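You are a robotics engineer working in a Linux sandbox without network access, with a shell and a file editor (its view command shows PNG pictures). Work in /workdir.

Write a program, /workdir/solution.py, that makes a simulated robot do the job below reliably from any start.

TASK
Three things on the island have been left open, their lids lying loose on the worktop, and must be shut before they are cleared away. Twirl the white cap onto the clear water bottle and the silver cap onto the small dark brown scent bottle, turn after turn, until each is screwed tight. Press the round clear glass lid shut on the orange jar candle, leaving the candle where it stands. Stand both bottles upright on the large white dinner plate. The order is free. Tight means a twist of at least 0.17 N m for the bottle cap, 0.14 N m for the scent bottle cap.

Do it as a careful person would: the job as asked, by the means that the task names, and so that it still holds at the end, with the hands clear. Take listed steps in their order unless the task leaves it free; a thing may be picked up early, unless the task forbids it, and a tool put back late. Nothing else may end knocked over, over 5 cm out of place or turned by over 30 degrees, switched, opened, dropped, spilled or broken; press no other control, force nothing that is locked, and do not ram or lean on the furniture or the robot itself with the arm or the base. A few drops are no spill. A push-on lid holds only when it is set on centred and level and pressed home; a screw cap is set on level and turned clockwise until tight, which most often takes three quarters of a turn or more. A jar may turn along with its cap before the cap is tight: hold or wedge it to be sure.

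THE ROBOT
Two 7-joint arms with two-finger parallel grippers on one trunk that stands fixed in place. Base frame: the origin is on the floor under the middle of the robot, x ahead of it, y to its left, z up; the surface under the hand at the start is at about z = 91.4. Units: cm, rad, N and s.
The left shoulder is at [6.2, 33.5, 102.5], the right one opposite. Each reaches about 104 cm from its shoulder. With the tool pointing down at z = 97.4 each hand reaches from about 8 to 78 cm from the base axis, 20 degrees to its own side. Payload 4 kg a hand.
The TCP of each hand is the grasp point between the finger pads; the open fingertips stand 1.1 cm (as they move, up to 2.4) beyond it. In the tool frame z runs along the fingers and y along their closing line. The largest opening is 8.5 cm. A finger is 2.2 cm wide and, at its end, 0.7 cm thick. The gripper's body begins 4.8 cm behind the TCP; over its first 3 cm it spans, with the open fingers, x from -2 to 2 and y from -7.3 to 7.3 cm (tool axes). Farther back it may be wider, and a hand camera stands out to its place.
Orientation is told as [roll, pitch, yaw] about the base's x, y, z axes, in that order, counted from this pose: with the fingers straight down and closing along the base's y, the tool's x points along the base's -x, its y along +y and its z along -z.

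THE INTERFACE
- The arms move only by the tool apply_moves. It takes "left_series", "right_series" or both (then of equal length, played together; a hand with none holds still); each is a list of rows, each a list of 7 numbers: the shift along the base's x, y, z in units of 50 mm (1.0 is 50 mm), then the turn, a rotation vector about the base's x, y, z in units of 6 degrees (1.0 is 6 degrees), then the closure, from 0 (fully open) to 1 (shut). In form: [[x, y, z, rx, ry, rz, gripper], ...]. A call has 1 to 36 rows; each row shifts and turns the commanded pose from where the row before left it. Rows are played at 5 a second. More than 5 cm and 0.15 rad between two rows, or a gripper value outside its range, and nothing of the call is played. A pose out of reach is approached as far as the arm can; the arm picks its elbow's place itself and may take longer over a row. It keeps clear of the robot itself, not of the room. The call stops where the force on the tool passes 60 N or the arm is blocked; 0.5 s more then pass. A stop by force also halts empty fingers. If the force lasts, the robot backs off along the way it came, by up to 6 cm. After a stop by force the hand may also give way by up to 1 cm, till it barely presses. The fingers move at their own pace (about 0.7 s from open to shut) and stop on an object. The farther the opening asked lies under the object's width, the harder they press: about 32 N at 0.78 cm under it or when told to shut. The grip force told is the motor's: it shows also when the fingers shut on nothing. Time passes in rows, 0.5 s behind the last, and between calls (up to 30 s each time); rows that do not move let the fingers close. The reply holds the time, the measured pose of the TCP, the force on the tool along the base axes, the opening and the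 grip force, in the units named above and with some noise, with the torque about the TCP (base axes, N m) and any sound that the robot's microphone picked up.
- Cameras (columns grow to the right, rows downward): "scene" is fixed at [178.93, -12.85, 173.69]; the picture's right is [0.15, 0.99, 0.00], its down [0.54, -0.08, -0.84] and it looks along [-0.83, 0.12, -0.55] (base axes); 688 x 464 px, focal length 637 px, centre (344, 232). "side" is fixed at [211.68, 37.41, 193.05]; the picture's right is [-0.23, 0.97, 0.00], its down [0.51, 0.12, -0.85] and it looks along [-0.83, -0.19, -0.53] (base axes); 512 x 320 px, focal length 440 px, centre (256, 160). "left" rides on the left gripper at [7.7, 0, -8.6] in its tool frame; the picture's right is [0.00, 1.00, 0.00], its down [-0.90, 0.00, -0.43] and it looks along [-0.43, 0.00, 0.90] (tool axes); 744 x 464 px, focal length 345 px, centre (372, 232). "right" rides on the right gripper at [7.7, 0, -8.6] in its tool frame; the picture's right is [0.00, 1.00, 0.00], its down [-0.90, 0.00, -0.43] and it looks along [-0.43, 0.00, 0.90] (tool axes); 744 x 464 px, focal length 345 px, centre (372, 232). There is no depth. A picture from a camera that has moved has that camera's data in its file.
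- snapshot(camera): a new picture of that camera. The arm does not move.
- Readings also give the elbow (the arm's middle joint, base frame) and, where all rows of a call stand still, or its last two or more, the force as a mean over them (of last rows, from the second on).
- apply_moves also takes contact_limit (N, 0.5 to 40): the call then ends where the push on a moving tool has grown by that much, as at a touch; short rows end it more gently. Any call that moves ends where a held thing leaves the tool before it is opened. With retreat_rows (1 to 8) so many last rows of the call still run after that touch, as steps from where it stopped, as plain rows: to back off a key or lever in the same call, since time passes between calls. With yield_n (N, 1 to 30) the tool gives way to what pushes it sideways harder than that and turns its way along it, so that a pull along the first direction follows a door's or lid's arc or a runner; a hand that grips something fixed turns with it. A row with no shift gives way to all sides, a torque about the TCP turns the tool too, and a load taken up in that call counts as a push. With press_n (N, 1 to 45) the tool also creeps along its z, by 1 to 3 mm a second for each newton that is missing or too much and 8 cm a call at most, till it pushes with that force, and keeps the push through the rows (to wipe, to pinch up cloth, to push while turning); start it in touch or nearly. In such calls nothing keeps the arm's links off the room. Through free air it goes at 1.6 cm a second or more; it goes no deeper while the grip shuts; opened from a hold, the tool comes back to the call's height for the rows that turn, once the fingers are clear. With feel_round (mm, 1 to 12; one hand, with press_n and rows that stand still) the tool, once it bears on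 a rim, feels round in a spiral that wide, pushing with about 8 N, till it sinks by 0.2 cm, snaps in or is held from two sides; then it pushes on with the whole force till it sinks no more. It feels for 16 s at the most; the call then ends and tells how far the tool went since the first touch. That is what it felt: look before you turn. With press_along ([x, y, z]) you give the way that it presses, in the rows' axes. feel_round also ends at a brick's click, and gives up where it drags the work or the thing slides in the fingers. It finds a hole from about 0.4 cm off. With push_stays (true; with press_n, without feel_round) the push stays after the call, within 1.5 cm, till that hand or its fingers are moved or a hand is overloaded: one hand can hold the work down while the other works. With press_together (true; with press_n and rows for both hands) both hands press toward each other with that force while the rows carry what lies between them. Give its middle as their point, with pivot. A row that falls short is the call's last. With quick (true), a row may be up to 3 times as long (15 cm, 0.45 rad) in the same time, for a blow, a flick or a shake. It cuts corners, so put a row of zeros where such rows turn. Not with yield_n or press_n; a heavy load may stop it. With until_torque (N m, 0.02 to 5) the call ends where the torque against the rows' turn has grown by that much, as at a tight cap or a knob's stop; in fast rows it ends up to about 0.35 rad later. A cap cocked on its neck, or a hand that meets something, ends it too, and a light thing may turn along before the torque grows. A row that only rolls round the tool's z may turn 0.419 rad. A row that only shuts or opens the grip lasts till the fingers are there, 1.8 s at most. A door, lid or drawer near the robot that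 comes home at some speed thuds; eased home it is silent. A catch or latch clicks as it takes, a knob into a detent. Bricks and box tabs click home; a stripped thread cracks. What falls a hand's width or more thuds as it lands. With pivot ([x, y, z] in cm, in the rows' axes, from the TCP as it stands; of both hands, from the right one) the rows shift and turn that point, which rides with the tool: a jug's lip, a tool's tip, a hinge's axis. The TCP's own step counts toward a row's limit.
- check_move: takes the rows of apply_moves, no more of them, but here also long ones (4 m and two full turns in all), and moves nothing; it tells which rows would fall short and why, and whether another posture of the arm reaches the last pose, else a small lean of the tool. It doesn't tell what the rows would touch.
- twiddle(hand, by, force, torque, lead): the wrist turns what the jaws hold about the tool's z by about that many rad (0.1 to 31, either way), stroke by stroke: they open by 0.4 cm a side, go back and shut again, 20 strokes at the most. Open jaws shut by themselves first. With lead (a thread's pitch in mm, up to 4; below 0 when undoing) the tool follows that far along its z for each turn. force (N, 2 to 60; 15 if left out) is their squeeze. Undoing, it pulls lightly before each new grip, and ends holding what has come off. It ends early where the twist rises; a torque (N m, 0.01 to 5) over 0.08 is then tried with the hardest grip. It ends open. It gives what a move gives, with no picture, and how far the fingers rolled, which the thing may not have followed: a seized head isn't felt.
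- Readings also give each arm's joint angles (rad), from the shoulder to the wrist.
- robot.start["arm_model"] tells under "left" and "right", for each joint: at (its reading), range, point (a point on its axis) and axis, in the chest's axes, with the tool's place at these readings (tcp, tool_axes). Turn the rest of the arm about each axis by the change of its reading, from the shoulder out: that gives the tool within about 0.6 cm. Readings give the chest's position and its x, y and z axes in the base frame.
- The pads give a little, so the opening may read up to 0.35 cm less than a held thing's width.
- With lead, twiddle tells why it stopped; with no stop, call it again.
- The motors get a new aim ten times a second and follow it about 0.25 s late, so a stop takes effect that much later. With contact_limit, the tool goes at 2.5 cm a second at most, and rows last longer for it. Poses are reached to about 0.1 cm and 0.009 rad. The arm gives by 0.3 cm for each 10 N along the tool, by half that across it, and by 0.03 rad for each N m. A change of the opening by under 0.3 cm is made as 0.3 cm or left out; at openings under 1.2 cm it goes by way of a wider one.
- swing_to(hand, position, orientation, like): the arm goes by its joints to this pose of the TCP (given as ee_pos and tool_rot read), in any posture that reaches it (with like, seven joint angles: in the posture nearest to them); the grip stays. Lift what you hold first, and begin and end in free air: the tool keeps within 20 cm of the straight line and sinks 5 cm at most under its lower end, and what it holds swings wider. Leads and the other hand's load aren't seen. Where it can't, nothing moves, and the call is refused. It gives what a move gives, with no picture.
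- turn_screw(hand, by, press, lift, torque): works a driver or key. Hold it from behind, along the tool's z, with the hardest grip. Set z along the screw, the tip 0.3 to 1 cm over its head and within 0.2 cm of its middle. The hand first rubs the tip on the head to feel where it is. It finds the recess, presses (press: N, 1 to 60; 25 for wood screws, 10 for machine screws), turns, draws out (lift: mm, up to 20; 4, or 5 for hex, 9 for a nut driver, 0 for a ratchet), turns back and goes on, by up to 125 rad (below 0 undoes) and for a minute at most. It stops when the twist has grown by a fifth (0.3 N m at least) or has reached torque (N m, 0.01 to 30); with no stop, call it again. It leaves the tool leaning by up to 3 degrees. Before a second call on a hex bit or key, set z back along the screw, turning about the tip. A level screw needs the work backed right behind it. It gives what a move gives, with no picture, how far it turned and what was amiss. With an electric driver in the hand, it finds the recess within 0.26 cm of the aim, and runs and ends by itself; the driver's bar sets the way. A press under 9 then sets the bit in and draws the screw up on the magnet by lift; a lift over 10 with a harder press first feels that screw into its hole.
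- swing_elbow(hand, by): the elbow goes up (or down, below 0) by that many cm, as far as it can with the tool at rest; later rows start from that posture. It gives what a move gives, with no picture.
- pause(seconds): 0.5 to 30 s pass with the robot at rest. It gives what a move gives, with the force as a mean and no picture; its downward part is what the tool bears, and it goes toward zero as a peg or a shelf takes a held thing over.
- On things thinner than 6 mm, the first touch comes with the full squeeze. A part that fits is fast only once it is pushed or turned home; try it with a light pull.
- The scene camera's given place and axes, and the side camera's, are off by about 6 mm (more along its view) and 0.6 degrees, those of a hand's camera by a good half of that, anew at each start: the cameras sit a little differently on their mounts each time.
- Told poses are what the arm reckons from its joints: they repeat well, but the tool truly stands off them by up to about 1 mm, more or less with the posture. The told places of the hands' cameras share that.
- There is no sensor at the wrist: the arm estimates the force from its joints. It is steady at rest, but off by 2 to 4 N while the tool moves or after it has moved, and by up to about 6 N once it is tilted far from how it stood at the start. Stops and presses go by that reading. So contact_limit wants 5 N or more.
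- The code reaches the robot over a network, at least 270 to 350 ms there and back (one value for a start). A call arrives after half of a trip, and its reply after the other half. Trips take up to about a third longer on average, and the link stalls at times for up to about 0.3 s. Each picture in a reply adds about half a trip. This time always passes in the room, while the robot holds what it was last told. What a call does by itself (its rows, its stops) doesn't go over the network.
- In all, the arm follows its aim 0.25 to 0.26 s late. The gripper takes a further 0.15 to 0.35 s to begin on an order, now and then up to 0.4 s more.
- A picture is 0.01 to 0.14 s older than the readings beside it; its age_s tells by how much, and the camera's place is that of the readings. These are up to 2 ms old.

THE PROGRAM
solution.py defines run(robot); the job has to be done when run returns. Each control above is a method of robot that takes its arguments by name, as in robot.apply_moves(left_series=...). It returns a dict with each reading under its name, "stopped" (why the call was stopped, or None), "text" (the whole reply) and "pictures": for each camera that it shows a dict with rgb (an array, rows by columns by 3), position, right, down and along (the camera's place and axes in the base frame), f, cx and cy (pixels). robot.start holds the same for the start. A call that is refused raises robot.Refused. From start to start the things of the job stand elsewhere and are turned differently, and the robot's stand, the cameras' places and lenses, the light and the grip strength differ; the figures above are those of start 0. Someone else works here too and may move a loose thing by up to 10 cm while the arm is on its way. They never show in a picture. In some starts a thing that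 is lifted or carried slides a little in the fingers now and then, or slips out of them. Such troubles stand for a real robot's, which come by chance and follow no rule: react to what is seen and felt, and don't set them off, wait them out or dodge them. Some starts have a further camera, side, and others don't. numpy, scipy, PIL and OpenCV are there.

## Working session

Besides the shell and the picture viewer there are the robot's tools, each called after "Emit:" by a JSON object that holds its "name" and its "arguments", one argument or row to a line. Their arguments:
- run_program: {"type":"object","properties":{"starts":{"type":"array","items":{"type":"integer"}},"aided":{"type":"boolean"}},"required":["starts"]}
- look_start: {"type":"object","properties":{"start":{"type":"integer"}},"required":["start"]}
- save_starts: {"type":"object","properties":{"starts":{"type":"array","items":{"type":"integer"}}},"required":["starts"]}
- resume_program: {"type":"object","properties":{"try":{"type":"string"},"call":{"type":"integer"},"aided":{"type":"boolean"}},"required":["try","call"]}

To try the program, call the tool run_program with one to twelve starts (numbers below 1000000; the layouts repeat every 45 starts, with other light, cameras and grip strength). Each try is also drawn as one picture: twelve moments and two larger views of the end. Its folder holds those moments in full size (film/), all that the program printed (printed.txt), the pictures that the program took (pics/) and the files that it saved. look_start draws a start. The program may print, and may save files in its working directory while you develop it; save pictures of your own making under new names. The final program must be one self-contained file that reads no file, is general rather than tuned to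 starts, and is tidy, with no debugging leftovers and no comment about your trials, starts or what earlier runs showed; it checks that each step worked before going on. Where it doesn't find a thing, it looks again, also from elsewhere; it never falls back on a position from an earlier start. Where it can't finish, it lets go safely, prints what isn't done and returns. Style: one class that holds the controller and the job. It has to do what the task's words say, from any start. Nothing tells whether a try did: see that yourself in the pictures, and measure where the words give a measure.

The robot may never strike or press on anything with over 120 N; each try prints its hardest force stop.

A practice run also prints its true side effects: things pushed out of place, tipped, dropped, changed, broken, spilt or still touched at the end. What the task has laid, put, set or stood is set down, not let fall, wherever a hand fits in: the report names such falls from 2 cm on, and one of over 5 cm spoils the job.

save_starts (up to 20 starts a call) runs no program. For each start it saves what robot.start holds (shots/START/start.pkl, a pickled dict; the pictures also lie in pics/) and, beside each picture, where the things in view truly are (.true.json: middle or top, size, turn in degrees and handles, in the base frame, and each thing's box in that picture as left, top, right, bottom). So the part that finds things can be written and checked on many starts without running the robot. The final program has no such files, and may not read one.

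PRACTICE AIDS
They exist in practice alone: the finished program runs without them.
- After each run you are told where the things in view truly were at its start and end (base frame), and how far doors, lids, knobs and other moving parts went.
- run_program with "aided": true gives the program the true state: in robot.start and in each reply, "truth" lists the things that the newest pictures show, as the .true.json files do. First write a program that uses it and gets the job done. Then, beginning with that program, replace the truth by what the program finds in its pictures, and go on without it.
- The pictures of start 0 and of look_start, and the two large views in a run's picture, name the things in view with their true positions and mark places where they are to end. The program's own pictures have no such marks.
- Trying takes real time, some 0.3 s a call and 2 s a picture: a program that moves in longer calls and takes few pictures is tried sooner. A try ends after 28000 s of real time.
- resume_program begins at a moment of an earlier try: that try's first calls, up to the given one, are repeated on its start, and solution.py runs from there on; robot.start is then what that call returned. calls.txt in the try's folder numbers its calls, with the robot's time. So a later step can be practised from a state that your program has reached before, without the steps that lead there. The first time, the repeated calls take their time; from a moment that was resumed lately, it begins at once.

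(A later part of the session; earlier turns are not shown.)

```bash
cd /workdir; cat src/a_sight.py; cat src/b_motion.py
```

```text
def view_of(picture, mount):
    """A picture's camera, set right by the shift and turn of its mount."""
    axes = np.array([picture["right"], picture["down"], picture["along"]])
    centre = np.array([picture["cx"], picture["cy"]]) - 0.5
    return View(picture["position"] + mount[:3] @ axes, spin(mount[3:]) @ axes, picture["f"], centre, None)


def project(view, points):
    local = (points - view.place) @ view.axes.T
    return view.centre + view.focal * local[..., :2] / np.maximum(local[..., 2:], 0.5)


def on_worktop(view, pixels):
    rays = np.column_stack([(pixels - view.centre) / view.focal, np.ones(len(pixels))]) @ view.axes
    return view.place + rays * (WORKTOP - view.place[2]) / rays[:, 2:]


def sample(image, pixels):
    return cv2.remap(image, pixels.astype(np.float32), None, cv2.INTER_LINEAR)


def edge_maps(rgb, clear):
    """For a picture and its halvings: each edge as a vector at twice its angle, and what is in clear sight."""
    maps, image = [], np.log(cv2.GaussianBlur(rgb.astype(np.float32), None, 0.7) + 12)
    for _ in range(4):
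        gx, gy = cv2.Scharr(image, -1, 1, 0), cv2.Scharr(image, -1, 0, 1)
        xx, yy, xy = (gx * gx).sum(axis=2), (gy * gy).sum(axis=2), (gx * gy).sum(axis=2)
        size = np.sqrt(xx + yy) + 1e-6
        weight = clear / (size * (size + 3 * np.median(size)))
        maps.append(np.dstack([(xx - yy) * weight, 2 * xy * weight, clear]))
        image, clear = cv2.pyrDown(image), clear[::2, ::2]
    return maps


def outline(view, solids, count=40):
    """Points along the outlines of convex solids in this view, and the edge vectors to be expected there."""
    points, angles = [], []
    for solid in solids:
        pixels = project(view, solid)
        hull = cv2.convexHull(pixels.astype(np.float32), returnPoints=False).ravel()
        hull = np.r_[hull, hull[0]]
        sides = np.diff(pixels[hull], axis=0)
        length = np.r_[0, np.cumsum(np.hypot(*sides.T) + 1e-6)]
        at = np.interp((np.arange(count) + 0.5) / count * length[-1], length, np.arange(len(hull)))
        side, share = at.astype(int), at[:, None] % 1
        points.append(solid[hull[side]] * (1 - share) + solid[hull[side + 1]] * share)
        angles.append(2 * np.arctan2(sides[side, 0], -sides[side, 1]))
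    angles = np.concatenate(angles)
    return np.vstack(points), np.column_stack([np.cos(angles), np.sin(angles)])


def agreement(views, solids, shifts, grain):
    """For each shift of the solids: how well the outlines that are in sight lie on edges of that grain."""
    fit = seen = 0.0
    for view in views:
        points, expected = outline(view, solids)
        pixels_per_cm = view.focal / np.linalg.norm(points.mean(axis=0) - view.place)
        halvings = int(np.clip(np.log2(grain * pixels_per_cm) + 0.5, 0, 3))
        edges = sample(view.edges[halvings], project(view, points + shifts[:, None]) / 2 ** halvings)
        fit = fit + np.einsum("spk,pk->s", edges[..., :2], expected) / len(points)
        seen = seen + edges[..., 2].mean(axis=1)
    return fit / (seen + 0.3 + 0.1 * len(views))


def lattice(reach, step):
    line = np.arange(-reach, reach + step / 2, step)
    return np.array([(x, y, 0.0) for x in line for y in line])


def speckle_pairs(first, second):
    """Pixels at which two pictures show the same patches of the speckled worktop."""
    step, size, reach = 0.1, 50, 24
    grid = np.moveaxis(np.mgrid[15:105:step, -45:45:step, WORKTOP:WORKTOP + 1], 0, -1)[:, :, 0]
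    views = [view_of(picture, np.zeros(6)) for picture in (first, second)]
    grains, plain = [], True
    for picture, view in zip((first, second), views):
        flat = sample(np.log(picture["rgb"].mean(axis=2, dtype=np.float32) + 10), project(view, grid))
        grain = cv2.GaussianBlur(flat, None, 1.0) - cv2.GaussianBlur(flat, None, 3.0)
        plain = plain & (cv2.blur(np.abs(grain), (11, 11)) < 0.03) & (flat > np.log(35))
        grains.append(np.clip(grain, -0.05, 0.05))
    pairs = []
    for row, column in itertools.product(range(reach, len(grid) - size - reach, size), repeat=2):
        patch = np.s_[row:row + size, column:column + size]
        if plain[patch].mean() > 0.95:
            wider = grains[1][row - reach:row + size + reach, column - reach:column + size + reach]
            likeness = cv2.matchTemplate(wider, grains[0][patch], cv2.TM_CCOEFF_NORMED)
            likeness = cv2.resize(likeness, None, fx=5, fy=5, interpolation=cv2.INTER_CUBIC)
            if likeness.max() > 0.35:
                peak = (np.array(np.unravel_index(likeness.argmax(), likeness.shape)) - 2) / 5 - reach
                middle = grid[row + size // 2, column + size // 2]
                pairs.append((project(views[0], middle), project(views[1], middle + step * np.r_[peak, 0])))
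    return np.reshape(pairs, (-1, 2, 2)).transpose(1, 0, 2)


def fit_mount(misfit, shift, turn):
    """The shift and turn of a camera's mount, of about these sizes, that leave the least misfit."""
    sizes, found = np.repeat([shift, turn], 3), np.zeros(6)
    for loss in ("soft_l1", "cauchy"):
        found = least_squares(lambda trial: np.r_[trial, misfit(trial * sizes)], found, loss=loss).x
    return found * sizes


class Job:
    """The controller and the job."""

    def __init__(self, robot):
        self.robot = robot
        self.state = robot.start
        self.arms = {hand: self.read_arm(hand) for hand in OTHER}
        self.closure = {LEFT: 0.0, RIGHT: 0.0}
        self.held = {LEFT: None, RIGHT: None}
        self.place, self.yaw, self.area = {}, 0.0, None
        self.shut = set()
        self.snapped = self.wary = False

    # ---------------------------------------------------------------- model of the arms

    def read_arm(self, hand):
        model = self.robot.start["arm_model"][hand]
        chest, axes = np.array(self.state["chest position"]), np.array(self.state["chest axes"])
        points = np.array(model["point"]) @ axes + chest
        tool = Pose(np.array(model["tcp"]) @ axes + chest, (np.array(model["tool_axes"]) @ axes).T)
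        return {
            "at": np.array(model["at"]), "range": np.array(model["range"]), "points": points,
            "axes": np.array(model["axis"]) @ axes, "tool": tool,
            "shoulder": np.array([*points[0, :2], points[1, 2]]),
            "lengths": np.linalg.norm(np.diff([*points[1::2], tool.p], axis=0), axis=1),
        }

    def forward(self, hand, angles):
        """The tool's pose, and each joint's place and axis, at these joint angles."""
        arm = self.arms[hand]
        R, offset, points, axes = np.eye(3), np.zeros(3), [], []
        for point, axis, change in zip(arm["points"], arm["axes"], angles - arm["at"]):
            points.append(R @ point + offset)
            axes.append(R @ axis)
            R = R @ spin(axis * change)
            offset = points[-1] - R @ point
        return Pose(R @ arm["tool"].p + offset, R @ arm["tool"].R), np.array(points), np.array(axes)

    def within_range(self, hand, angles):
        low, high = self.arms[hand]["range"].T
        spare = np.array([0.1, 0.1, 0.1, 0.05, 0.15, 0.06, 0.15]) + 0.07 * self.wary
        return bool(np.all((angles > low + spare) & (angles < high - spare)) and angles[3] > 0.4 + 0.1 * self.wary)

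    def posture(self, hand, pose):
        """Joint angles that give this pose with the elbow up, or None."""
        arm = self.arms[hand]
        upper, fore, tool = arm["lengths"]
        wrist = pose.p - tool * pose.R[:, 2] - arm["shoulder"]
        span = np.linalg.norm(wrist)
        if not upper - fore < span < upper + fore:
            return None
        bend = np.arccos((span ** 2 - upper ** 2 - fore ** 2) / (2 * upper * fore))
        lean = np.arccos(wrist[2] / span) - np.arcsin(fore * np.sin(bend) / span)
        forearm = frame(heading_of(wrist), lean + bend - np.pi / 2)
        a, b, c = Rotation.from_matrix(forearm.T @ pose.R @ spin([1e-6, 0, 0])).as_euler("ZYZ")
        if abs(a) + abs(c) > abs(wrap(a + np.pi)) + abs(wrap(c + np.pi)):
            a, b, c = wrap(a + np.pi), -b, wrap(c + np.pi)
        side = -np.sign(arm["axes"][0][2])
        angles = np.array([-side * heading_of(wrist), lean, 0.0, bend, side * a, -b, side * c])
        return angles if self.within_range(hand, angles) else None

    def follow(self, hand, angles, goal):
        """The joint angles that the arm takes on a short step to goal: it moves its joints least."""
        for _ in range(8):
            pose, points, axes = self.forward(hand, angles)
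            error = np.r_[(goal.p - pose.p) / 50, cv2.Rodrigues(goal.R @ pose.R.T)[0].ravel()]
            if np.linalg.norm(error) < 4e-3:
                return (angles, points) if self.within_range(hand, angles) else (None, None)
            jacobian = np.vstack([np.cross(axes, pose.p - points).T / 50, axes.T])
            angles = angles + jacobian.T @ np.linalg.solve(jacobian @ jacobian.T + 1e-4 * np.eye(6), error)
        return None, None

    @staticmethod
    def hand_balls(opening):
        """Balls (x, y, z, radius in the tool's frame) that fill the gripper, its camera and the wrist."""
        half, tip = opening / 2, fingertip(opening)
        side = [(0, half, tip - 1.0, 1.1), (0, half + 0.6, tip - 3.0, 1.2), (0, half + 1.7, tip - 5.2, 1.5),
                (0, 4.3 + 0.25 * half, -7.3, 1.8), (6.0, 2.5, -16.5, 2.8)]
        middle = [(7.2, 0, -9.6, 2.6), (0, 0, -9.5, 3.8), (0, 0, -13.5, 4.2)]
        middle += [(0, 0, z, 4.7) for z in (-18, -22, -26, -31)]
        return np.array(side + [(x, -y, z, r) for x, y, z, r in side] + middle, float)

    @staticmethod
    def arm_balls(points):
        shoulder, elbow, wrist = points[1::2]
        along = np.linspace(0, 1, 6)[:-1, None]
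        centres = np.vstack([shoulder + along * (elbow - shoulder), elbow + along * (wrist - elbow)])
        return np.column_stack([centres, np.full(len(centres), 5.2)])

    @staticmethod
    def carried(balls, poses):
        places, turns = map(np.array, zip(*poses))
        centres = (balls[:, :3] @ turns.transpose(0, 2, 1) + places[:, None]).reshape(-1, 3)
        return np.column_stack([centres, np.tile(balls[:, 3], len(poses))])

    def columns(self, without):
        """Upright cylinders (x, y, radius, top) round the things that stand about, and the trunk."""
        columns = [(*self.state["chest position"][:2], 8.0, np.inf)]
        for name, foot in self.place.items():
            if name not in without:
                columns.append((*foot[:2], SIZE[name].radius, foot[2] + SIZE[name].height + 0.4 * (name in self.shut)))
        return np.array(columns)

    def gap(self, balls, without):
        """The least distance from any of the balls to a thing."""
        x, y, radius, top = self.columns(without).T[:, :, None]
        beside = np.hypot(balls[:, 0] - x, balls[:, 1] - y) - radius - 0.5 * self.wary
        return (np.hypot(np.maximum(beside, 0), np.maximum(balls[:, 2] - top, 0)) - balls[:, 3]).min()

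    def body(self, hand, angles, opening):
        """Balls round the whole arm at these joint angles; the first ten are its upper arm and forearm."""
        pose, points, _ = self.forward(hand, angles)
        return np.vstack([self.arm_balls(points), self.carried(self.hand_balls(opening), [pose])])

    def trace(self, hand, poses, opening, without=(), room=1.0, angles=None, load=(), beside=None):
        """The joint angles at the end of straight legs through the poses; None if the way is not clear.

        The arm begins at angles, or with its elbow up. load: balls round what the hand holds.
        beside: balls round the other arm, where that is not parked.
        """
        angles = self.posture(hand, poses[0]) if angles is None else angles
        if angles is None:
            return None
        way = legs(poses, 2.0, 0.12)
        swept = self.carried(np.vstack([self.hand_balls(opening), *load]), way)
        if self.gap(swept, without) < room:
            return None
        links = []
        for pose in way[::-2][::-1]:
            angles, points = self.follow(hand, angles, pose)
            if angles is None or points[3, 2] < WORKTOP + 20:
                return None
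            links.append(self.arm_balls(points))
        links = np.vstack(links)
        if self.gap(links, without) < room + 1.5:
            return None
        if beside is not None:
            balls = np.vstack([swept, links])
            if (np.linalg.norm(balls[:, None, :3] - beside[:, :3], axis=2) - beside[:, 3] - balls[:, 3:]).min() < 2.5:
                return None
        return angles

    # ---------------------------------------------------------------- moving

    def call(self, control, **arguments):
        try:
            self.state = getattr(self.robot, control)(**arguments)
        except self.robot.Refused as refusal:
            raise Setback(f"{control} was refused: {refusal}") from refusal
        self.snapped |= "snap" in self.state["text"].partition("heard")[2]
        return self.state

    def pose(self, hand):
        turn = Rotation.from_euler("xyz", self.state[f"{hand}_tool_rot"]).as_matrix()
        return Pose(np.array(self.state[f"{hand}_ee_pos"]), turn @ TOOL_DOWN)

    def angles(self, hand):
        return np.array(self.state[f"{hand}_joint angles"])

    def opening(self, hand):
        return float(np.clip(self.state[f"{hand}_opening"], 0.0, FULL_OPENING))

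    def bearing(self, hand, point):
        return heading_of(point - self.arms[hand]["shoulder"])

    def nearest_first(self, name):
        return sorted(OTHER, key=lambda hand: apart(self.arms[hand]["shoulder"], self.place[name]))

    def play(self, hand, poses, pace, **options):
        """Move along straight legs at pace cm a row; tell why the move stopped, if it did."""
        way = [self.pose(hand)] + legs([self.pose(hand), *poses], pace, np.clip(0.05 * pace, 0.03, 0.14))
        rows = [[*((b.p - a.p) / 5).tolist(), *(np.degrees(turn_between(a.R, b.R)) / 6).tolist(), self.closure[hand]]
                for a, b in zip(way, way[1:])]
        for first in range(0, len(rows), 36):
            stopped = self.call("apply_moves", **{f"{hand}_series": rows[first:first + 36]}, **options)["stopped"]
            if stopped:
                return stopped
        return None

    def go(self, hand, *poses, pace=4.0):
        stopped = self.play(hand, poses, pace)
        if stopped or np.linalg.norm(self.pose(hand).p - poses[-1].p) > 1.2:
            raise Setback(f"the {hand} hand did not arrive: {stopped or 'it fell short'}")

    def settle(self, hand, pose, within):
        """Take up what the joints have left over of a move to this pose."""
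        for _ in range(3):
            if np.linalg.norm(self.pose(hand).p - pose.p) > within:
                self.go(hand, pose, pace=1.0)

    def lower(self, hand, by, pace=0.2):
        """Go down by so much at most; tell whether something was touched."""
        stopped = self.play(hand, [shifted(self.pose(hand), -by * UP)], pace, contact_limit=6.0)
        if stopped and "force" not in stopped:
            raise Setback(f"the {hand} hand was stopped on its way down: {stopped}")
        return bool(stopped)

    def stand_still(self, hand, rows, **options):
        return self.call("apply_moves", **{f"{hand}_series": [[0.0] * 6 + [self.closure[hand]]] * rows}, **options)

    def set_jaws(self, hand, opening):
        closure = float(np.clip(1 - opening / FULL_OPENING, 0.0, 1.0))
        if abs(closure - self.closure[hand]) > 0.01 or abs(opening - self.opening(hand)) > 0.3:
            self.closure[hand] = closure
            self.stand_still(hand, 1)

    def aloft(self, hand, pose):
        """The pose at flying height over this one; it leans or draws in where the reach asks for that."""
        bearing = self.bearing(hand, pose.p)
        leans = np.radians(range(0, 50, 10)) if pose.R[2, 2] < -0.7 else [0.0]
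        for inward, lean in itertools.product(range(0, 40, 4), leans):
            above = Pose(np.array([*pose.p[:2], max(pose.p[2], FLIGHT_Z)]) - inward * level(bearing),
                         spin(level(bearing - np.pi / 2) * lean) @ pose.R)
            angles = self.posture(hand, above)
            if angles is not None and angles[3] > 0.55:
                return above
        return shifted(pose, max(FLIGHT_Z - pose.p[2], 0) * UP)

    def rise(self, hand):
        now = self.pose(hand)
        if now.p[2] < FLIGHT_Z - 4:
            self.play(hand, [self.aloft(hand, now)], 4.5)
        if self.pose(hand).p[2] < FLIGHT_Z - 8:
            raise Setback(f"the {hand} hand does not come up")

    def fly(self, hand, goal):
        """Go over all things to a pose at flying height, and arrive with the elbow up."""
        self.rise(hand)
        angles = self.posture(hand, goal)
        if angles is None:
            raise Setback(f"the {hand} hand cannot reach {goal.p.round()}")
        straight = self.trace(hand, [self.pose(hand), goal], FULL_OPENING, room=3.0, angles=self.angles(hand))
        if straight is not None and np.abs(straight - angles).max() < 0.45:
            self.play(hand, [goal], 4.8)
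        if np.abs(self.angles(hand) - angles).max() > 0.6 or np.linalg.norm(self.pose(hand).p - goal.p) > 1.0:
            try:
                self.swing(hand, goal, angles)
            except Setback:
                for stop in np.linspace(self.angles(hand), angles, 4)[1:-1]:
                    pose = self.forward(hand, stop)[0]
                    self.swing(hand, shifted(pose, max(FLIGHT_Z - pose.p[2], 0) * UP), stop)
                self.swing(hand, goal, angles)
        if np.linalg.norm(turn_between(self.pose(hand).R, goal.R)) > 0.05:
            self.go(hand, goal)

    def swing(self, hand, goal, angles):
        orientation = Rotation.from_matrix(goal.R @ TOOL_DOWN @ spin([1e-6, 1e-6, 0])).as_euler("xyz")
        reply = self.call("swing_to", hand=hand, position=goal.p.tolist(), orientation=orientation.tolist(),
                          like=angles.tolist())
        if reply["stopped"]:
            raise Setback(f"the {hand} arm was stopped: {reply['stopped']}")

    def park(self, hand):
        """Take the arm out of the other one's way, beside its own shoulder."""
        shoulder = self.arms[hand]["shoulder"]
        heading = np.sign(shoulder[1]) * np.radians(50)
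        spot = np.array([*shoulder[:2], FLIGHT_Z + 4]) + 36 * level(heading)
        if np.linalg.norm(self.pose(hand).p - spot) > 2:
            self.fly(hand, Pose(spot, frame(heading, np.radians(75))))
```

```bash
cd /workdir; cat src/c_see.py; cat src/d_plan.py
```

```text
    # ---------------------------------------------------------------- seeing

    def shot(self, camera, picture=None):
        picture = picture or self.robot.snapshot(camera=camera)["pictures"][camera]
        if camera in OTHER:
            return Shot(camera, picture, self.pose(camera), self.opening(camera))
        return Shot(camera, picture, None, None)

    def view(self, shot):
        """The shot's camera and edges, without what its own fingers cover."""
        view = view_of(shot.picture, self.mount.get(shot.camera, np.zeros(6)))
        clear = np.ones(shot.picture["rgb"].shape[:2], np.float32)
        if shot.tool:
            half, tip = shot.opening / 2, fingertip(shot.opening)
            pad = [(1.2, half - 0.1, tip + 0.1), (1.2, half + 0.9, tip + 0.1), (1.2, half - 0.1, tip - 4),
                   (1.3, half + 1.6, tip - 3)]
            links = [(1.5, half + 0.1, tip - 3.8), (1.5, half + 2.3, tip - 3.6), (2, half + 4.6, tip - 6),
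                     (2, 7.3, -7.5), (2, 0.4, -7)]
            for part, side in itertools.product((pad, links), (-1, 1)):
                corners = np.array([(flip * x, side * y, z) for x, y, z in part for flip in (-1, 1)])
                pixels = project(view, shot.tool.p + corners @ shot.tool.R.T)
                cv2.fillConvexPoly(clear, cv2.convexHull(pixels.astype(np.int32)), 0)
        return view._replace(edges=edge_maps(shot.picture["rgb"], clear))

    def look(self, camera):
        return self.view(self.shot(camera))

    def calibrate_hand(self, hand, shots):
        """Set the hand's camera right, so that its pictures agree about the worktop's speckles."""
        pictures = [shot.picture for shot in shots if shot.camera == hand]
        pairs = [(a, b, *speckle_pairs(a, b)) for a, b in itertools.combinations(pictures, 2)]
        self.mount[hand] = fit_mount(lambda mount: np.concatenate(
            [(on_worktop(view_of(a, mount), in_a) - on_worktop(view_of(b, mount), in_b))[:, :2].ravel() / 0.08
             for a, b, in_a, in_b in pairs]), 0.3, 0.006)

    def calibrate_scene(self, shot):
        """Set the scene camera right, so that it shows the things where the hands' cameras found them."""
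        view = self.view(shot)
        middles, pixels = [], []
        for name in (PLATE, CANDLE, LID, *BOTTLES):
            rough = self.best_match(name, [view], self.place[name], [self.yaw], lattice(6.0, 0.4), 0.2)
            middles.append(self.place[name] + SIZE[name].height / 2 * UP)
            pixels.append(project(view, self.refine(name, [view], rough).foot + SIZE[name].height / 2 * UP))
        self.mount[shot.camera] = fit_mount(
            lambda mount: (project(view_of(shot.picture, mount), np.array(middles)) - pixels).ravel(), 0.8, 0.01)

    def solids(self, name, foot, yaw):
        """The corners of the solids that the thing looks like, with its cap once that is on."""
        circle = section = np.array([level(angle) for angle in np.arange(40) * np.pi / 20])
        if name == SCENT:
            section = (np.sign(circle) * np.abs(circle) ** (2 / SCENT_SQUARENESS) * [1, SCENT_ASPECT, 0]) @ spin(-yaw * UP)
        parts = [(section, rings, 0.0) for rings in SOLIDS[name]]
        if name in BOTTLES and name in self.shut:
            parts[-1] = circle, SOLIDS[BOTTLES[name].cap][0], SIZE[name].height - BOTTLES[name].seat - 0.25
        return [np.vstack([foot + radius * shape + (base + z) * UP for z, radius in rings])
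                for shape, rings, base in parts]

    def has_room(self, name, feet, others):
        """Which of these places the thing can have, beside the others; a bottle may be on the plate."""
        free = np.ones(len(feet), bool)
        for other, foot in others.items():
            stacked = {name, other} == {LID, CANDLE} or (PLATE in (name, other) and {name, other} & set(BOTTLES))
            if other != name and not stacked:
                free &= np.hypot(*(feet - foot)[:, :2].T) > 0.75 * (SIZE[name].radius + SIZE[other].radius)
        return free

    def best_match(self, name, views, foot, yaws, shifts, grain, others=None):
        matches = []
        for yaw in yaws if name == SCENT else [0.0]:
            scores = agreement(views, self.solids(name, foot, yaw), shifts, grain) / CLARITY[name]
            scores *= self.has_room(name, foot + shifts, others or {})
            matches.append(Match(scores.max(), foot + shifts[scores.argmax()], yaw))
        return max(matches, key=lambda match: match.score)

    def refine(self, name, views, match):
        for step, turn in ((0.2, 0.09), (0.05, 0.03)):
            yaws = match.yaw + turn * np.arange(-2, 3)
            match = self.best_match(name, views, match.foot, yaws, lattice(4 * step, step), step / 2)
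        return match

    def search(self, name, views, middle, reach, others):
        """The best matches for a thing that stands on the worktop or in the plate, within reach of middle."""
        step = 0.8 if name == SCENT else 0.5
        rough = [self.best_match(name, views, np.array([*middle[:2], WORKTOP]) + cell, np.arange(10) * np.pi / 10,
                                 lattice(4.0, step), 0.47 * step, others) for cell in lattice(reach - 4.0, 8.0)]
        matches = []
        for match in sorted(rough, key=lambda match: -match.score)[:6]:
            if name in BOTTLES and PLATE in others and apart(match.foot, others[PLATE]) < 8:
                match.foot[2] += PLATE_FLOOR
            matches.append(self.refine(name, views, match))
        return sorted(matches, key=lambda match: -match.score)

    def find_all(self, views):
        """The best match for each thing that lies or stands by itself."""
        found, middle = {}, np.array([64.0, 0.0])

        def search(name):
            return self.search(name, views, middle, 52.0, {other: match.foot for other, match in found.items()})

        for name in (PLATE, CANDLE, SCENT, WATER):
            found[name] = search(name)[0]
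        if CANDLE not in self.shut:
            mouth = found[CANDLE].foot + (SIZE[CANDLE].height - PLUG_HEIGHT) * UP
            on_jar = self.refine(LID, views, self.best_match(LID, views, mouth, [0.0], lattice(3.0, 0.4), 0.2))
            lying = [match for match in search(LID) if apart(match.foot, mouth) > 8]
            found[LID] = max([on_jar, *lying], key=lambda match: match.score)
        caps = [bottle.cap for name, bottle in BOTTLES.items() if name not in self.shut]
        choices = [choice for choice in itertools.product(*map(search, caps))
                   if all(apart(a.foot, b.foot) > 2.5 for a, b in itertools.combinations(choice, 2))]
        found.update(zip(caps, max(choices, key=lambda choice: sum(match.score for match in choice), default=())))
        return found, [name for name in (*found, *caps) if name not in found or found[name].score < 0.6]

    def survey(self):
        """Find all things afresh, from more places if the first ones do not show them."""
        first = not self.mount
        shots = [self.shot(hand, self.robot.start["pictures"][hand]) for hand in OTHER if self.state is self.robot.start]
        for lookouts in LOOKOUTS:
            for hand in OTHER:
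                side = np.sign(self.arms[hand]["shoulder"][1])
                if self.mount or hand == RIGHT:
                    self.park(OTHER[hand])
                for x, y, z, heading, pitch in lookouts:
                    R = frame(side * np.radians(heading), np.radians(pitch))
                    self.fly(hand, Pose(np.array([x, side * y, z], float), R))
                    self.set_jaws(hand, FULL_OPENING)
                    shots.append(self.shot(hand))
            for hand in OTHER if first else ():
                self.calibrate_hand(hand, shots)
            found, missing = self.find_all([self.view(shot) for shot in shots])
            if not missing:
                break
        else:
            raise Setback(f"the {missing[0]} is nowhere to be seen")
        self.place, self.yaw = {name: match.foot for name, match in found.items()}, found[SCENT].yaw
        if self.area is None:
            hands = [self.robot.start[f"{hand}_ee_pos"] for hand in OTHER]
            self.area = Delaunay([point[:2] for point in (*self.place.values(), *hands)])
            self.calibrate_scene(self.shot("scene", self.robot.start["pictures"]["scene"]))

    def recheck(self, name, views):
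        """The thing's best match near its known place; a clearly better one farther off means that it was moved."""
        known = self.place[name]
        here = self.refine(name, views, self.best_match(name, views, known, [self.yaw], lattice(0.8, 0.4), 0.2))
        if here.score < 0.85:
            there = self.search(name, views, known, 12.0, self.place)[0]
            turned = abs(wrap(there.yaw - here.yaw, np.pi)) > 0.3
            if there.score > max(0.75, 1.3 * here.score) and (apart(there.foot, known) > 1.5 or turned):
                self.place[name] = there.foot
                raise Setback(f"the {name} has been moved")
        return here

    def watch(self, hand):
        """Make sure that the plate and the tall things have kept their places."""
        views = [self.look(hand), self.look("scene")]
        for name in (WATER, SCENT, CANDLE, PLATE):
            if name not in [held[0] for held in self.held.values() if held]:
                self.recheck(name, views)

    def confirm(self, hand, name):
        """The place of a thing that the hand's camera must now see where it is thought to be."""
        match = self.recheck(name, [self.look(hand)])
        if match.score < 0.55:
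            raise Setback(f"the {name} is not where it was")
        self.place[name] = match.foot
        if name == SCENT:
            self.yaw = match.yaw
        return match.foot

    def inspect(self, hand, name):
        """Go to where the hand's camera has a good view of a thing, and confirm its place."""
        top = self.place[name] + SIZE[name].height * UP
        for pitch in np.radians((55, 40, 25, 10)):
            R = frame(self.bearing(hand, top), pitch)
            pose = Pose(top - R @ [-3.0, 0, 14.0], R)
            pose = shifted(pose, max(FLIGHT_Z - 3 - pose.p[2], 0) * UP)
            if self.posture(hand, pose) is not None:
                self.fly(hand, pose)
                self.set_jaws(hand, FULL_OPENING)
                return self.confirm(hand, name)
        raise Setback(f"the {hand} hand gets no view of the {name}")

    # ---------------------------------------------------------------- planning

    @contextmanager
    def supposing(self, name, foot, yaw=None, wary=False):
        """Plan for a while as if the thing stood there; wary plans keep wider margins."""
        before = self.place[name], self.yaw, self.wary
        self.place[name], self.yaw, self.wary = foot, self.yaw if yaw is None else yaw, wary
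        try:
            yield
        finally:
            self.place[name], self.yaw, self.wary = before

    def on_plate(self, name):
        return apart(self.place[name], self.place[PLATE]) < SLOT_RADIUS + 1.5

    def free_spots(self, name, room):
        """Free places on the stretch of worktop that the things span, the nearest to this thing first."""
        low, high = self.area.min_bound, self.area.max_bound
        grid = np.mgrid[low[0]:high[0]:4.0, low[1]:high[1]:4.0].reshape(2, -1).T
        grid = np.vstack([self.place[name][:2], grid])
        grid = grid[self.area.find_simplex(grid) >= 0]
        columns = self.columns((name,))
        gaps = np.linalg.norm(grid[:, None] - columns[:, :2], axis=2) - columns[:, 2]
        grid = grid[gaps.min(axis=1) > SIZE[name].radius + room]
        grid = grid[np.argsort(np.linalg.norm(grid - self.place[name][:2], axis=1))]
        return [np.array([x, y, WORKTOP]) for x, y in grid]

    def load_balls(self, name, pose):
        """Balls, in the tool's frame, round a thing that the hand grips at pose; a bottle may slide down."""
        (radius, height), foot = SIZE[name], self.place[name]
        lowest = 0.5 - SLIDE_ALLOWANCE * (name in BOTTLES)
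        balls = [(*(foot + (radius - 0.5) * level(a) + z * UP), 0.5)
                 for a in np.arange(12) * np.pi / 6 for z in {lowest, 0.5}]
        balls = np.array(balls + [(*(foot + z * UP), radius) for z in np.arange(radius, height - 1, 3.0)])
        balls[:, :3] = (balls[:, :3] - pose.p) @ pose.R
        return balls

    def plan_carry(self, name, grip, goal, lift, beside=None):
        """Legs that lift a gripped thing so high over the worktop and bring it over or up to goal."""
        hand, start = grip.hand, grip.way[-1]
        load = [self.load_balls(name, start)]
        lifted = shifted(start, max(WORKTOP + lift - self.place[name][2], 0) * UP)
        over = Pose(np.array([*goal.p[:2], max(lifted.p[2], goal.p[2])]), goal.R)
        balls = np.vstack([self.hand_balls(grip.width), *load])
        room = min(0.8, self.gap(self.carried(balls, [lifted]), (name,)) - 0.1)
        if room < 0 or self.gap(self.carried(balls, [over]), (name,)) < min(room, 0.5):
            return None
        angles = self.trace(hand, [start, lifted], grip.width, self.place, 0.0, grip.angles, beside=beside)
        if angles is None or self.posture(hand, over) is None:
            return None
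        across = level(heading_of(over.p - lifted.p) + np.pi / 2)
        turn = turn_between(start.R, goal.R)
        for swerve, share in itertools.product((0, -8, 8, -16, 16, -24, 24), (0.5, 0.0, 1.0)):
            via = Pose((lifted.p + over.p) / 2 + swerve * across, spin(turn * share) @ start.R)
            if swerve and self.area.find_simplex(via.p[:2]) < 0:
                continue
            way = [lifted, via, over]
            if self.trace(hand, way, grip.width, (name,), min(room, 0.5), angles, load, beside) is not None:
                return way
        return None

    def grip_pose(self, name, foot, R):
        """The pose that grips a thing; on a cap the fingertips are just above its lower edge."""
        if name in BOTTLES:
            return Pose(foot + (BOTTLES[name].top if R[2, 2] < -0.7 else BOTTLES[name].side)[0] * UP, R)
        lean = np.hypot(R[0, 2], R[1, 2])
        return Pose(foot + (0.2 + 1.1 * lean) * UP - fingertip(2 * SIZE[name].radius) * R[:, 2], R)

    @staticmethod
    def gape(name, width):
        """The opening with which the fingers come to a thing and leave it."""
        return min(width + (3.0 if name in BOTTLES else 1.8), FULL_OPENING)

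    def plan_approach(self, hand, name, pose, width, room, beside=None):
        """Legs from flying height to a gripping pose, which also serve to leave it, and the joints there."""
        if name not in BOTTLES or pose.R[2, 2] < -0.7:
            steps = [-(7.0 if name == SCENT else 3.5) * pose.R[:, 2]]
        else:
            steps = [-back * level(heading_of(pose.R[:, 2])) + 1.5 * UP for back in (8.0, 4.0)]
        without = (name, PLATE) if apart(pose.p, self.place[PLATE]) < 8 else (name,)
        for step in steps if self.posture(hand, pose) is not None else ():
            ready = shifted(pose, step)
            if self.gap(self.carried(self.hand_balls(self.gape(name, width)), [ready, pose]), without) >= room:
                way = [self.aloft(hand, ready), ready, pose]
                angles = self.trace(hand, way, self.gape(name, width), without, room, beside=beside)
                if angles is not None:
                    return way, angles
        return None

    def plan_grips(self, hand, name, pitch, beside=None):
        """Ways to take a bottle or a cap with the fingers at this pitch, the best first."""
        foot = self.place[name]
        bearing = self.bearing(hand, foot)
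        if name in BOTTLES:
            width = (BOTTLES[name].side if pitch == SIDEWAYS else BOTTLES[name].top)[1]
        else:
            width = 2 * SIZE[name].radius
        options = [(bearing + turn, width) for turn in (fan(120, 12) if pitch == SIDEWAYS else fan(160, 20))]
        if name == SCENT:
            options = [(self.yaw, width), (self.yaw + np.pi, width)]
            options += [(self.yaw + side * np.pi / 2, SCENT_LENGTH) for side in (-1, 1) if pitch == SIDEWAYS]
            options.sort(key=lambda option: abs(wrap(option[0] - bearing)) + 0.3 * option[1])
        for room in (2.0, 0.8):
            for heading, width in list(options):
                pose = self.grip_pose(name, foot, frame(heading, pitch))
                found = self.plan_approach(hand, name, pose, width, room, beside)
                if found:
                    options.remove((heading, width))
                    yield Grip(hand, *found, heading, width)

    def plan_move(self, name, targets, grips=None, lifts=LIFTS):
        """A grip, and the lowest legs that carry the thing to above one of the targets (foot, yaw or None)."""
        if grips is None:
            pitches = (SIDEWAYS, DOWNWARD) if name in BOTTLES else (DOWNWARD, np.radians(72), np.radians(55))
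            grips = [grip for pitch, hand in itertools.product(pitches, OTHER)
                     for grip in itertools.islice(self.plan_grips(hand, name, pitch), 2)]
        goals = []
        for (foot, yaw), grip in itertools.product(targets, grips):
            start = grip.way[-1]
            radial = wrap(self.bearing(grip.hand, foot) - grip.heading)
            for aside in fan(90, 18) if yaw is None else wrap(yaw - self.yaw - radial, np.pi) + fan(180, 180):
                turn = spin((radial + aside) * UP)
                goal = Pose(foot + turn @ (start.p - self.place[name]), turn @ start.R)
                angles = self.posture(grip.hand, goal)
                if angles is not None:
                    strain = abs(aside) + np.linalg.norm(goal.p - start.p) / 20 + max(0.9 - angles[3], 0)
                    goals.append((strain + 0.5 * (start.R[2, 2] < -0.7) + 0.3 * (grip.width == SCENT_LENGTH), grip, goal))
        goals.sort(key=lambda option: option[0])
        goals = list(itertools.islice(
            ((grip, goal) for _, grip, goal in goals if self.plan_approach(grip.hand, name, goal, grip.width, 0.6)), 12))
        for lift, (grip, goal) in itertools.product(lifts, goals):
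            way = self.plan_carry(name, grip, goal, lift)
            if way:
                return grip, way, goal
        return None

    def stations(self, name, suits):
        """Free places (foot, yaw or None) for a bottle at which suits() holds with something to spare."""
        for foot in self.free_spots(name, 4.5):
            yaws = [self.bearing(hand, foot) + turn for turn in fan(35, 35) for hand in OTHER]
            for yaw in yaws if name == SCENT else [None]:
                with self.supposing(name, foot, yaw, wary=True):
                    good = suits()
                if good:
                    yield foot, yaw

    def plan_shift(self, name, suits):
        """A move of a bottle to a nearby station, and a low one if there is any."""
        stations, targets = self.stations(name, suits), []
        while len(targets) < 40 and (more := list(itertools.islice(stations, 5))):
            targets += more
            plan = self.plan_move(name, more, lifts=LIFTS[:2])
            if plan:
                return plan
        return self.plan_move(name, targets)

    def twirl_pose(self, hand, name, neck):
        """The pose in which the held cap just meets the neck."""
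        return self.grip_pose(BOTTLES[name].cap, neck, frame(self.bearing(hand, neck), DOWNWARD))

    def plan_capping(self, name):
        """A side grip on the bottle, where it stands, beside which the other hand can fetch and twirl the cap."""
        cap = BOTTLES[name].cap
        sweep = np.array([(*(radius * level(a) + z * UP), size) for a in np.arange(12) * np.pi / 6
                          for radius, z, size in ((7.2, -9.6, 2.6), (3.5, -3.0, 2.0))])
        for capper in self.nearest_first(cap):
            on = self.twirl_pose(capper, name, self.place[name] + SIZE[name].height * UP)
            way = [shifted(on, 6 * UP), shifted(on, -1.5 * UP)]
            if self.trace(capper, way, 4.0, (name,), 1.5, load=[sweep]) is None:
                continue
            for hold in itertools.islice(self.plan_grips(OTHER[capper], name, SIDEWAYS), 2):
                arm = self.body(hold.hand, hold.angles, hold.width)
                if self.trace(capper, way, 4.0, (name,), 1.5, beside=arm[:10]) is not None:
                    if self.plan_fetch(capper, name, arm):
                        return hold
        return None

    def plan_fetch(self, hand, name, arm):
        """A grip on the bottle's cap, and legs that carry it to where the hand's camera sees the neck."""
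        cap = BOTTLES[name].cap
        on = self.twirl_pose(hand, name, self.place[name] + SIZE[name].height * UP)
        watch = shifted(on, 3.0 * UP - 3.0 * on.R[:, 0])
        for grip in itertools.islice(self.plan_grips(hand, cap, DOWNWARD, arm), 2):
            for lift in LIFTS:
                way = self.plan_carry(cap, grip, watch, lift, arm)
                if way:
                    return grip, [*way, watch]
        return None

    def plan_plating(self, name, grips=None):
        """A move onto the plate: the first bottle goes to its far side, the second across from it."""
        centre = self.place[PLATE] + PLATE_FLOOR * UP
        there = [self.place[other] for other in BOTTLES if other != name and self.on_plate(other)]
        if there:
            sides = heading_of(centre - there[0]) + fan(12, 12)
            feet = [there[0] + 2 * SLOT_RADIUS * level(side) for side in sides]
        else:
            feet = [centre + SLOT_RADIUS * level(self.bearing(LEFT, centre) + side) for side in fan(15, 15)]
        return self.plan_move(name, [(np.array([*foot[:2], centre[2]]), None) for foot in feet], grips)

    @staticmethod
    def finger_pose(tip, heading, pitch, roll, opening):
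        """The pose, with one finger above the other, that has the inner edge of the lower one's end at tip."""
        R = frame(heading, pitch, roll)
        return Pose(tip - R @ [0, np.sign(roll) * opening / 2, fingertip(opening)], R)

    def scoop_legs(self, foot, heading, roll):
        """Down before the lid, in under its rim, up with the rim until it lies flat on the finger."""
        stages = ((8.0, 4.0, 33), (6.5, 0.75, 33), (3.7, 0.75, 33), (2.7, 2.2, 18))
        return [self.finger_pose(foot - before * level(heading) + height * UP, heading, np.radians(pitch), roll,
                                 SCOOP_OPENING) for before, height, pitch in stages]

    def lid_pose(self, foot, heading, roll):
        """The pose that holds the lid level with its underside at foot."""
        tip = foot - (PLUG_RADIUS + 0.25) * level(heading) + PLUG_HEIGHT * UP
        return self.finger_pose(tip, heading, 0.0, roll, RIM_THICKNESS)

    def plan_lid(self, hand):
        """The scoop's heading and roll, and legs that carry the lid from there to above the jar."""
        foot, mouth = self.place[LID], self.place[CANDLE] + SIZE[CANDLE].height * UP
        for room, turn, roll in itertools.product((2.0, 0.7), fan(105, 15), (np.pi / 2, -np.pi / 2)):
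            heading = self.bearing(hand, foot) + turn
            scoop = self.scoop_legs(foot, heading, roll)
            raised = foot + 1.5 * level(heading) + LIFTS[1] * UP
            way = [self.aloft(hand, scoop[0]), *scoop, self.lid_pose(raised, heading, roll)]
            if self.gap(np.array([[*(foot + 2.5 * level(heading) + UP), SIZE[LID].radius]]), (LID,)) < 0.5:
                continue
            angles = self.trace(hand, way, SCOOP_OPENING, (LID,), room)
            for final in self.bearing(hand, mouth) + fan(105, 15) if angles is not None else ():
                on, over = (self.lid_pose(mouth + z * UP, final, roll) for z in (-0.4, 2.5))
                out = shifted(on, -3.0 * level(final))
                if self.trace(hand, [over, on, out, shifted(out, 6 * UP)], 1.7, (LID, CANDLE), room) is None:
                    continue
                with self.supposing(LID, raised):
                    for lift in (LIFTS[1], 13.8, LIFTS[-1]):
                        carry = self.plan_carry(LID, Grip(hand, way, angles, heading, RIM_THICKNESS), over, lift)
                        if carry:
                            return heading, roll, [way[-1], *carry, over]
        return None

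    def plan_press(self, hand):
        """Legs that bring the shut fingers' lower edge onto the middle of the lid on the jar."""
        top = self.place[LID] + SIZE[LID].height * UP
        for pitch, turn in itertools.product(np.radians((80, 65, 50, 40, 30, 22, 15)), fan(90, 15)):
            R = frame(self.bearing(hand, top) + turn, pitch)
            touch = Pose(top - R @ [-1.1, 0, fingertip(0.0)], R)
            ready = shifted(touch, 6 * UP)
            angles = self.posture(hand, ready)
            if angles is not None and angles[3] > 0.5:
                way = [self.aloft(hand, ready), ready, touch]
                if self.trace(hand, way, 0.0, (LID, CANDLE), 1.5) is not None:
                    return way
        return None
```

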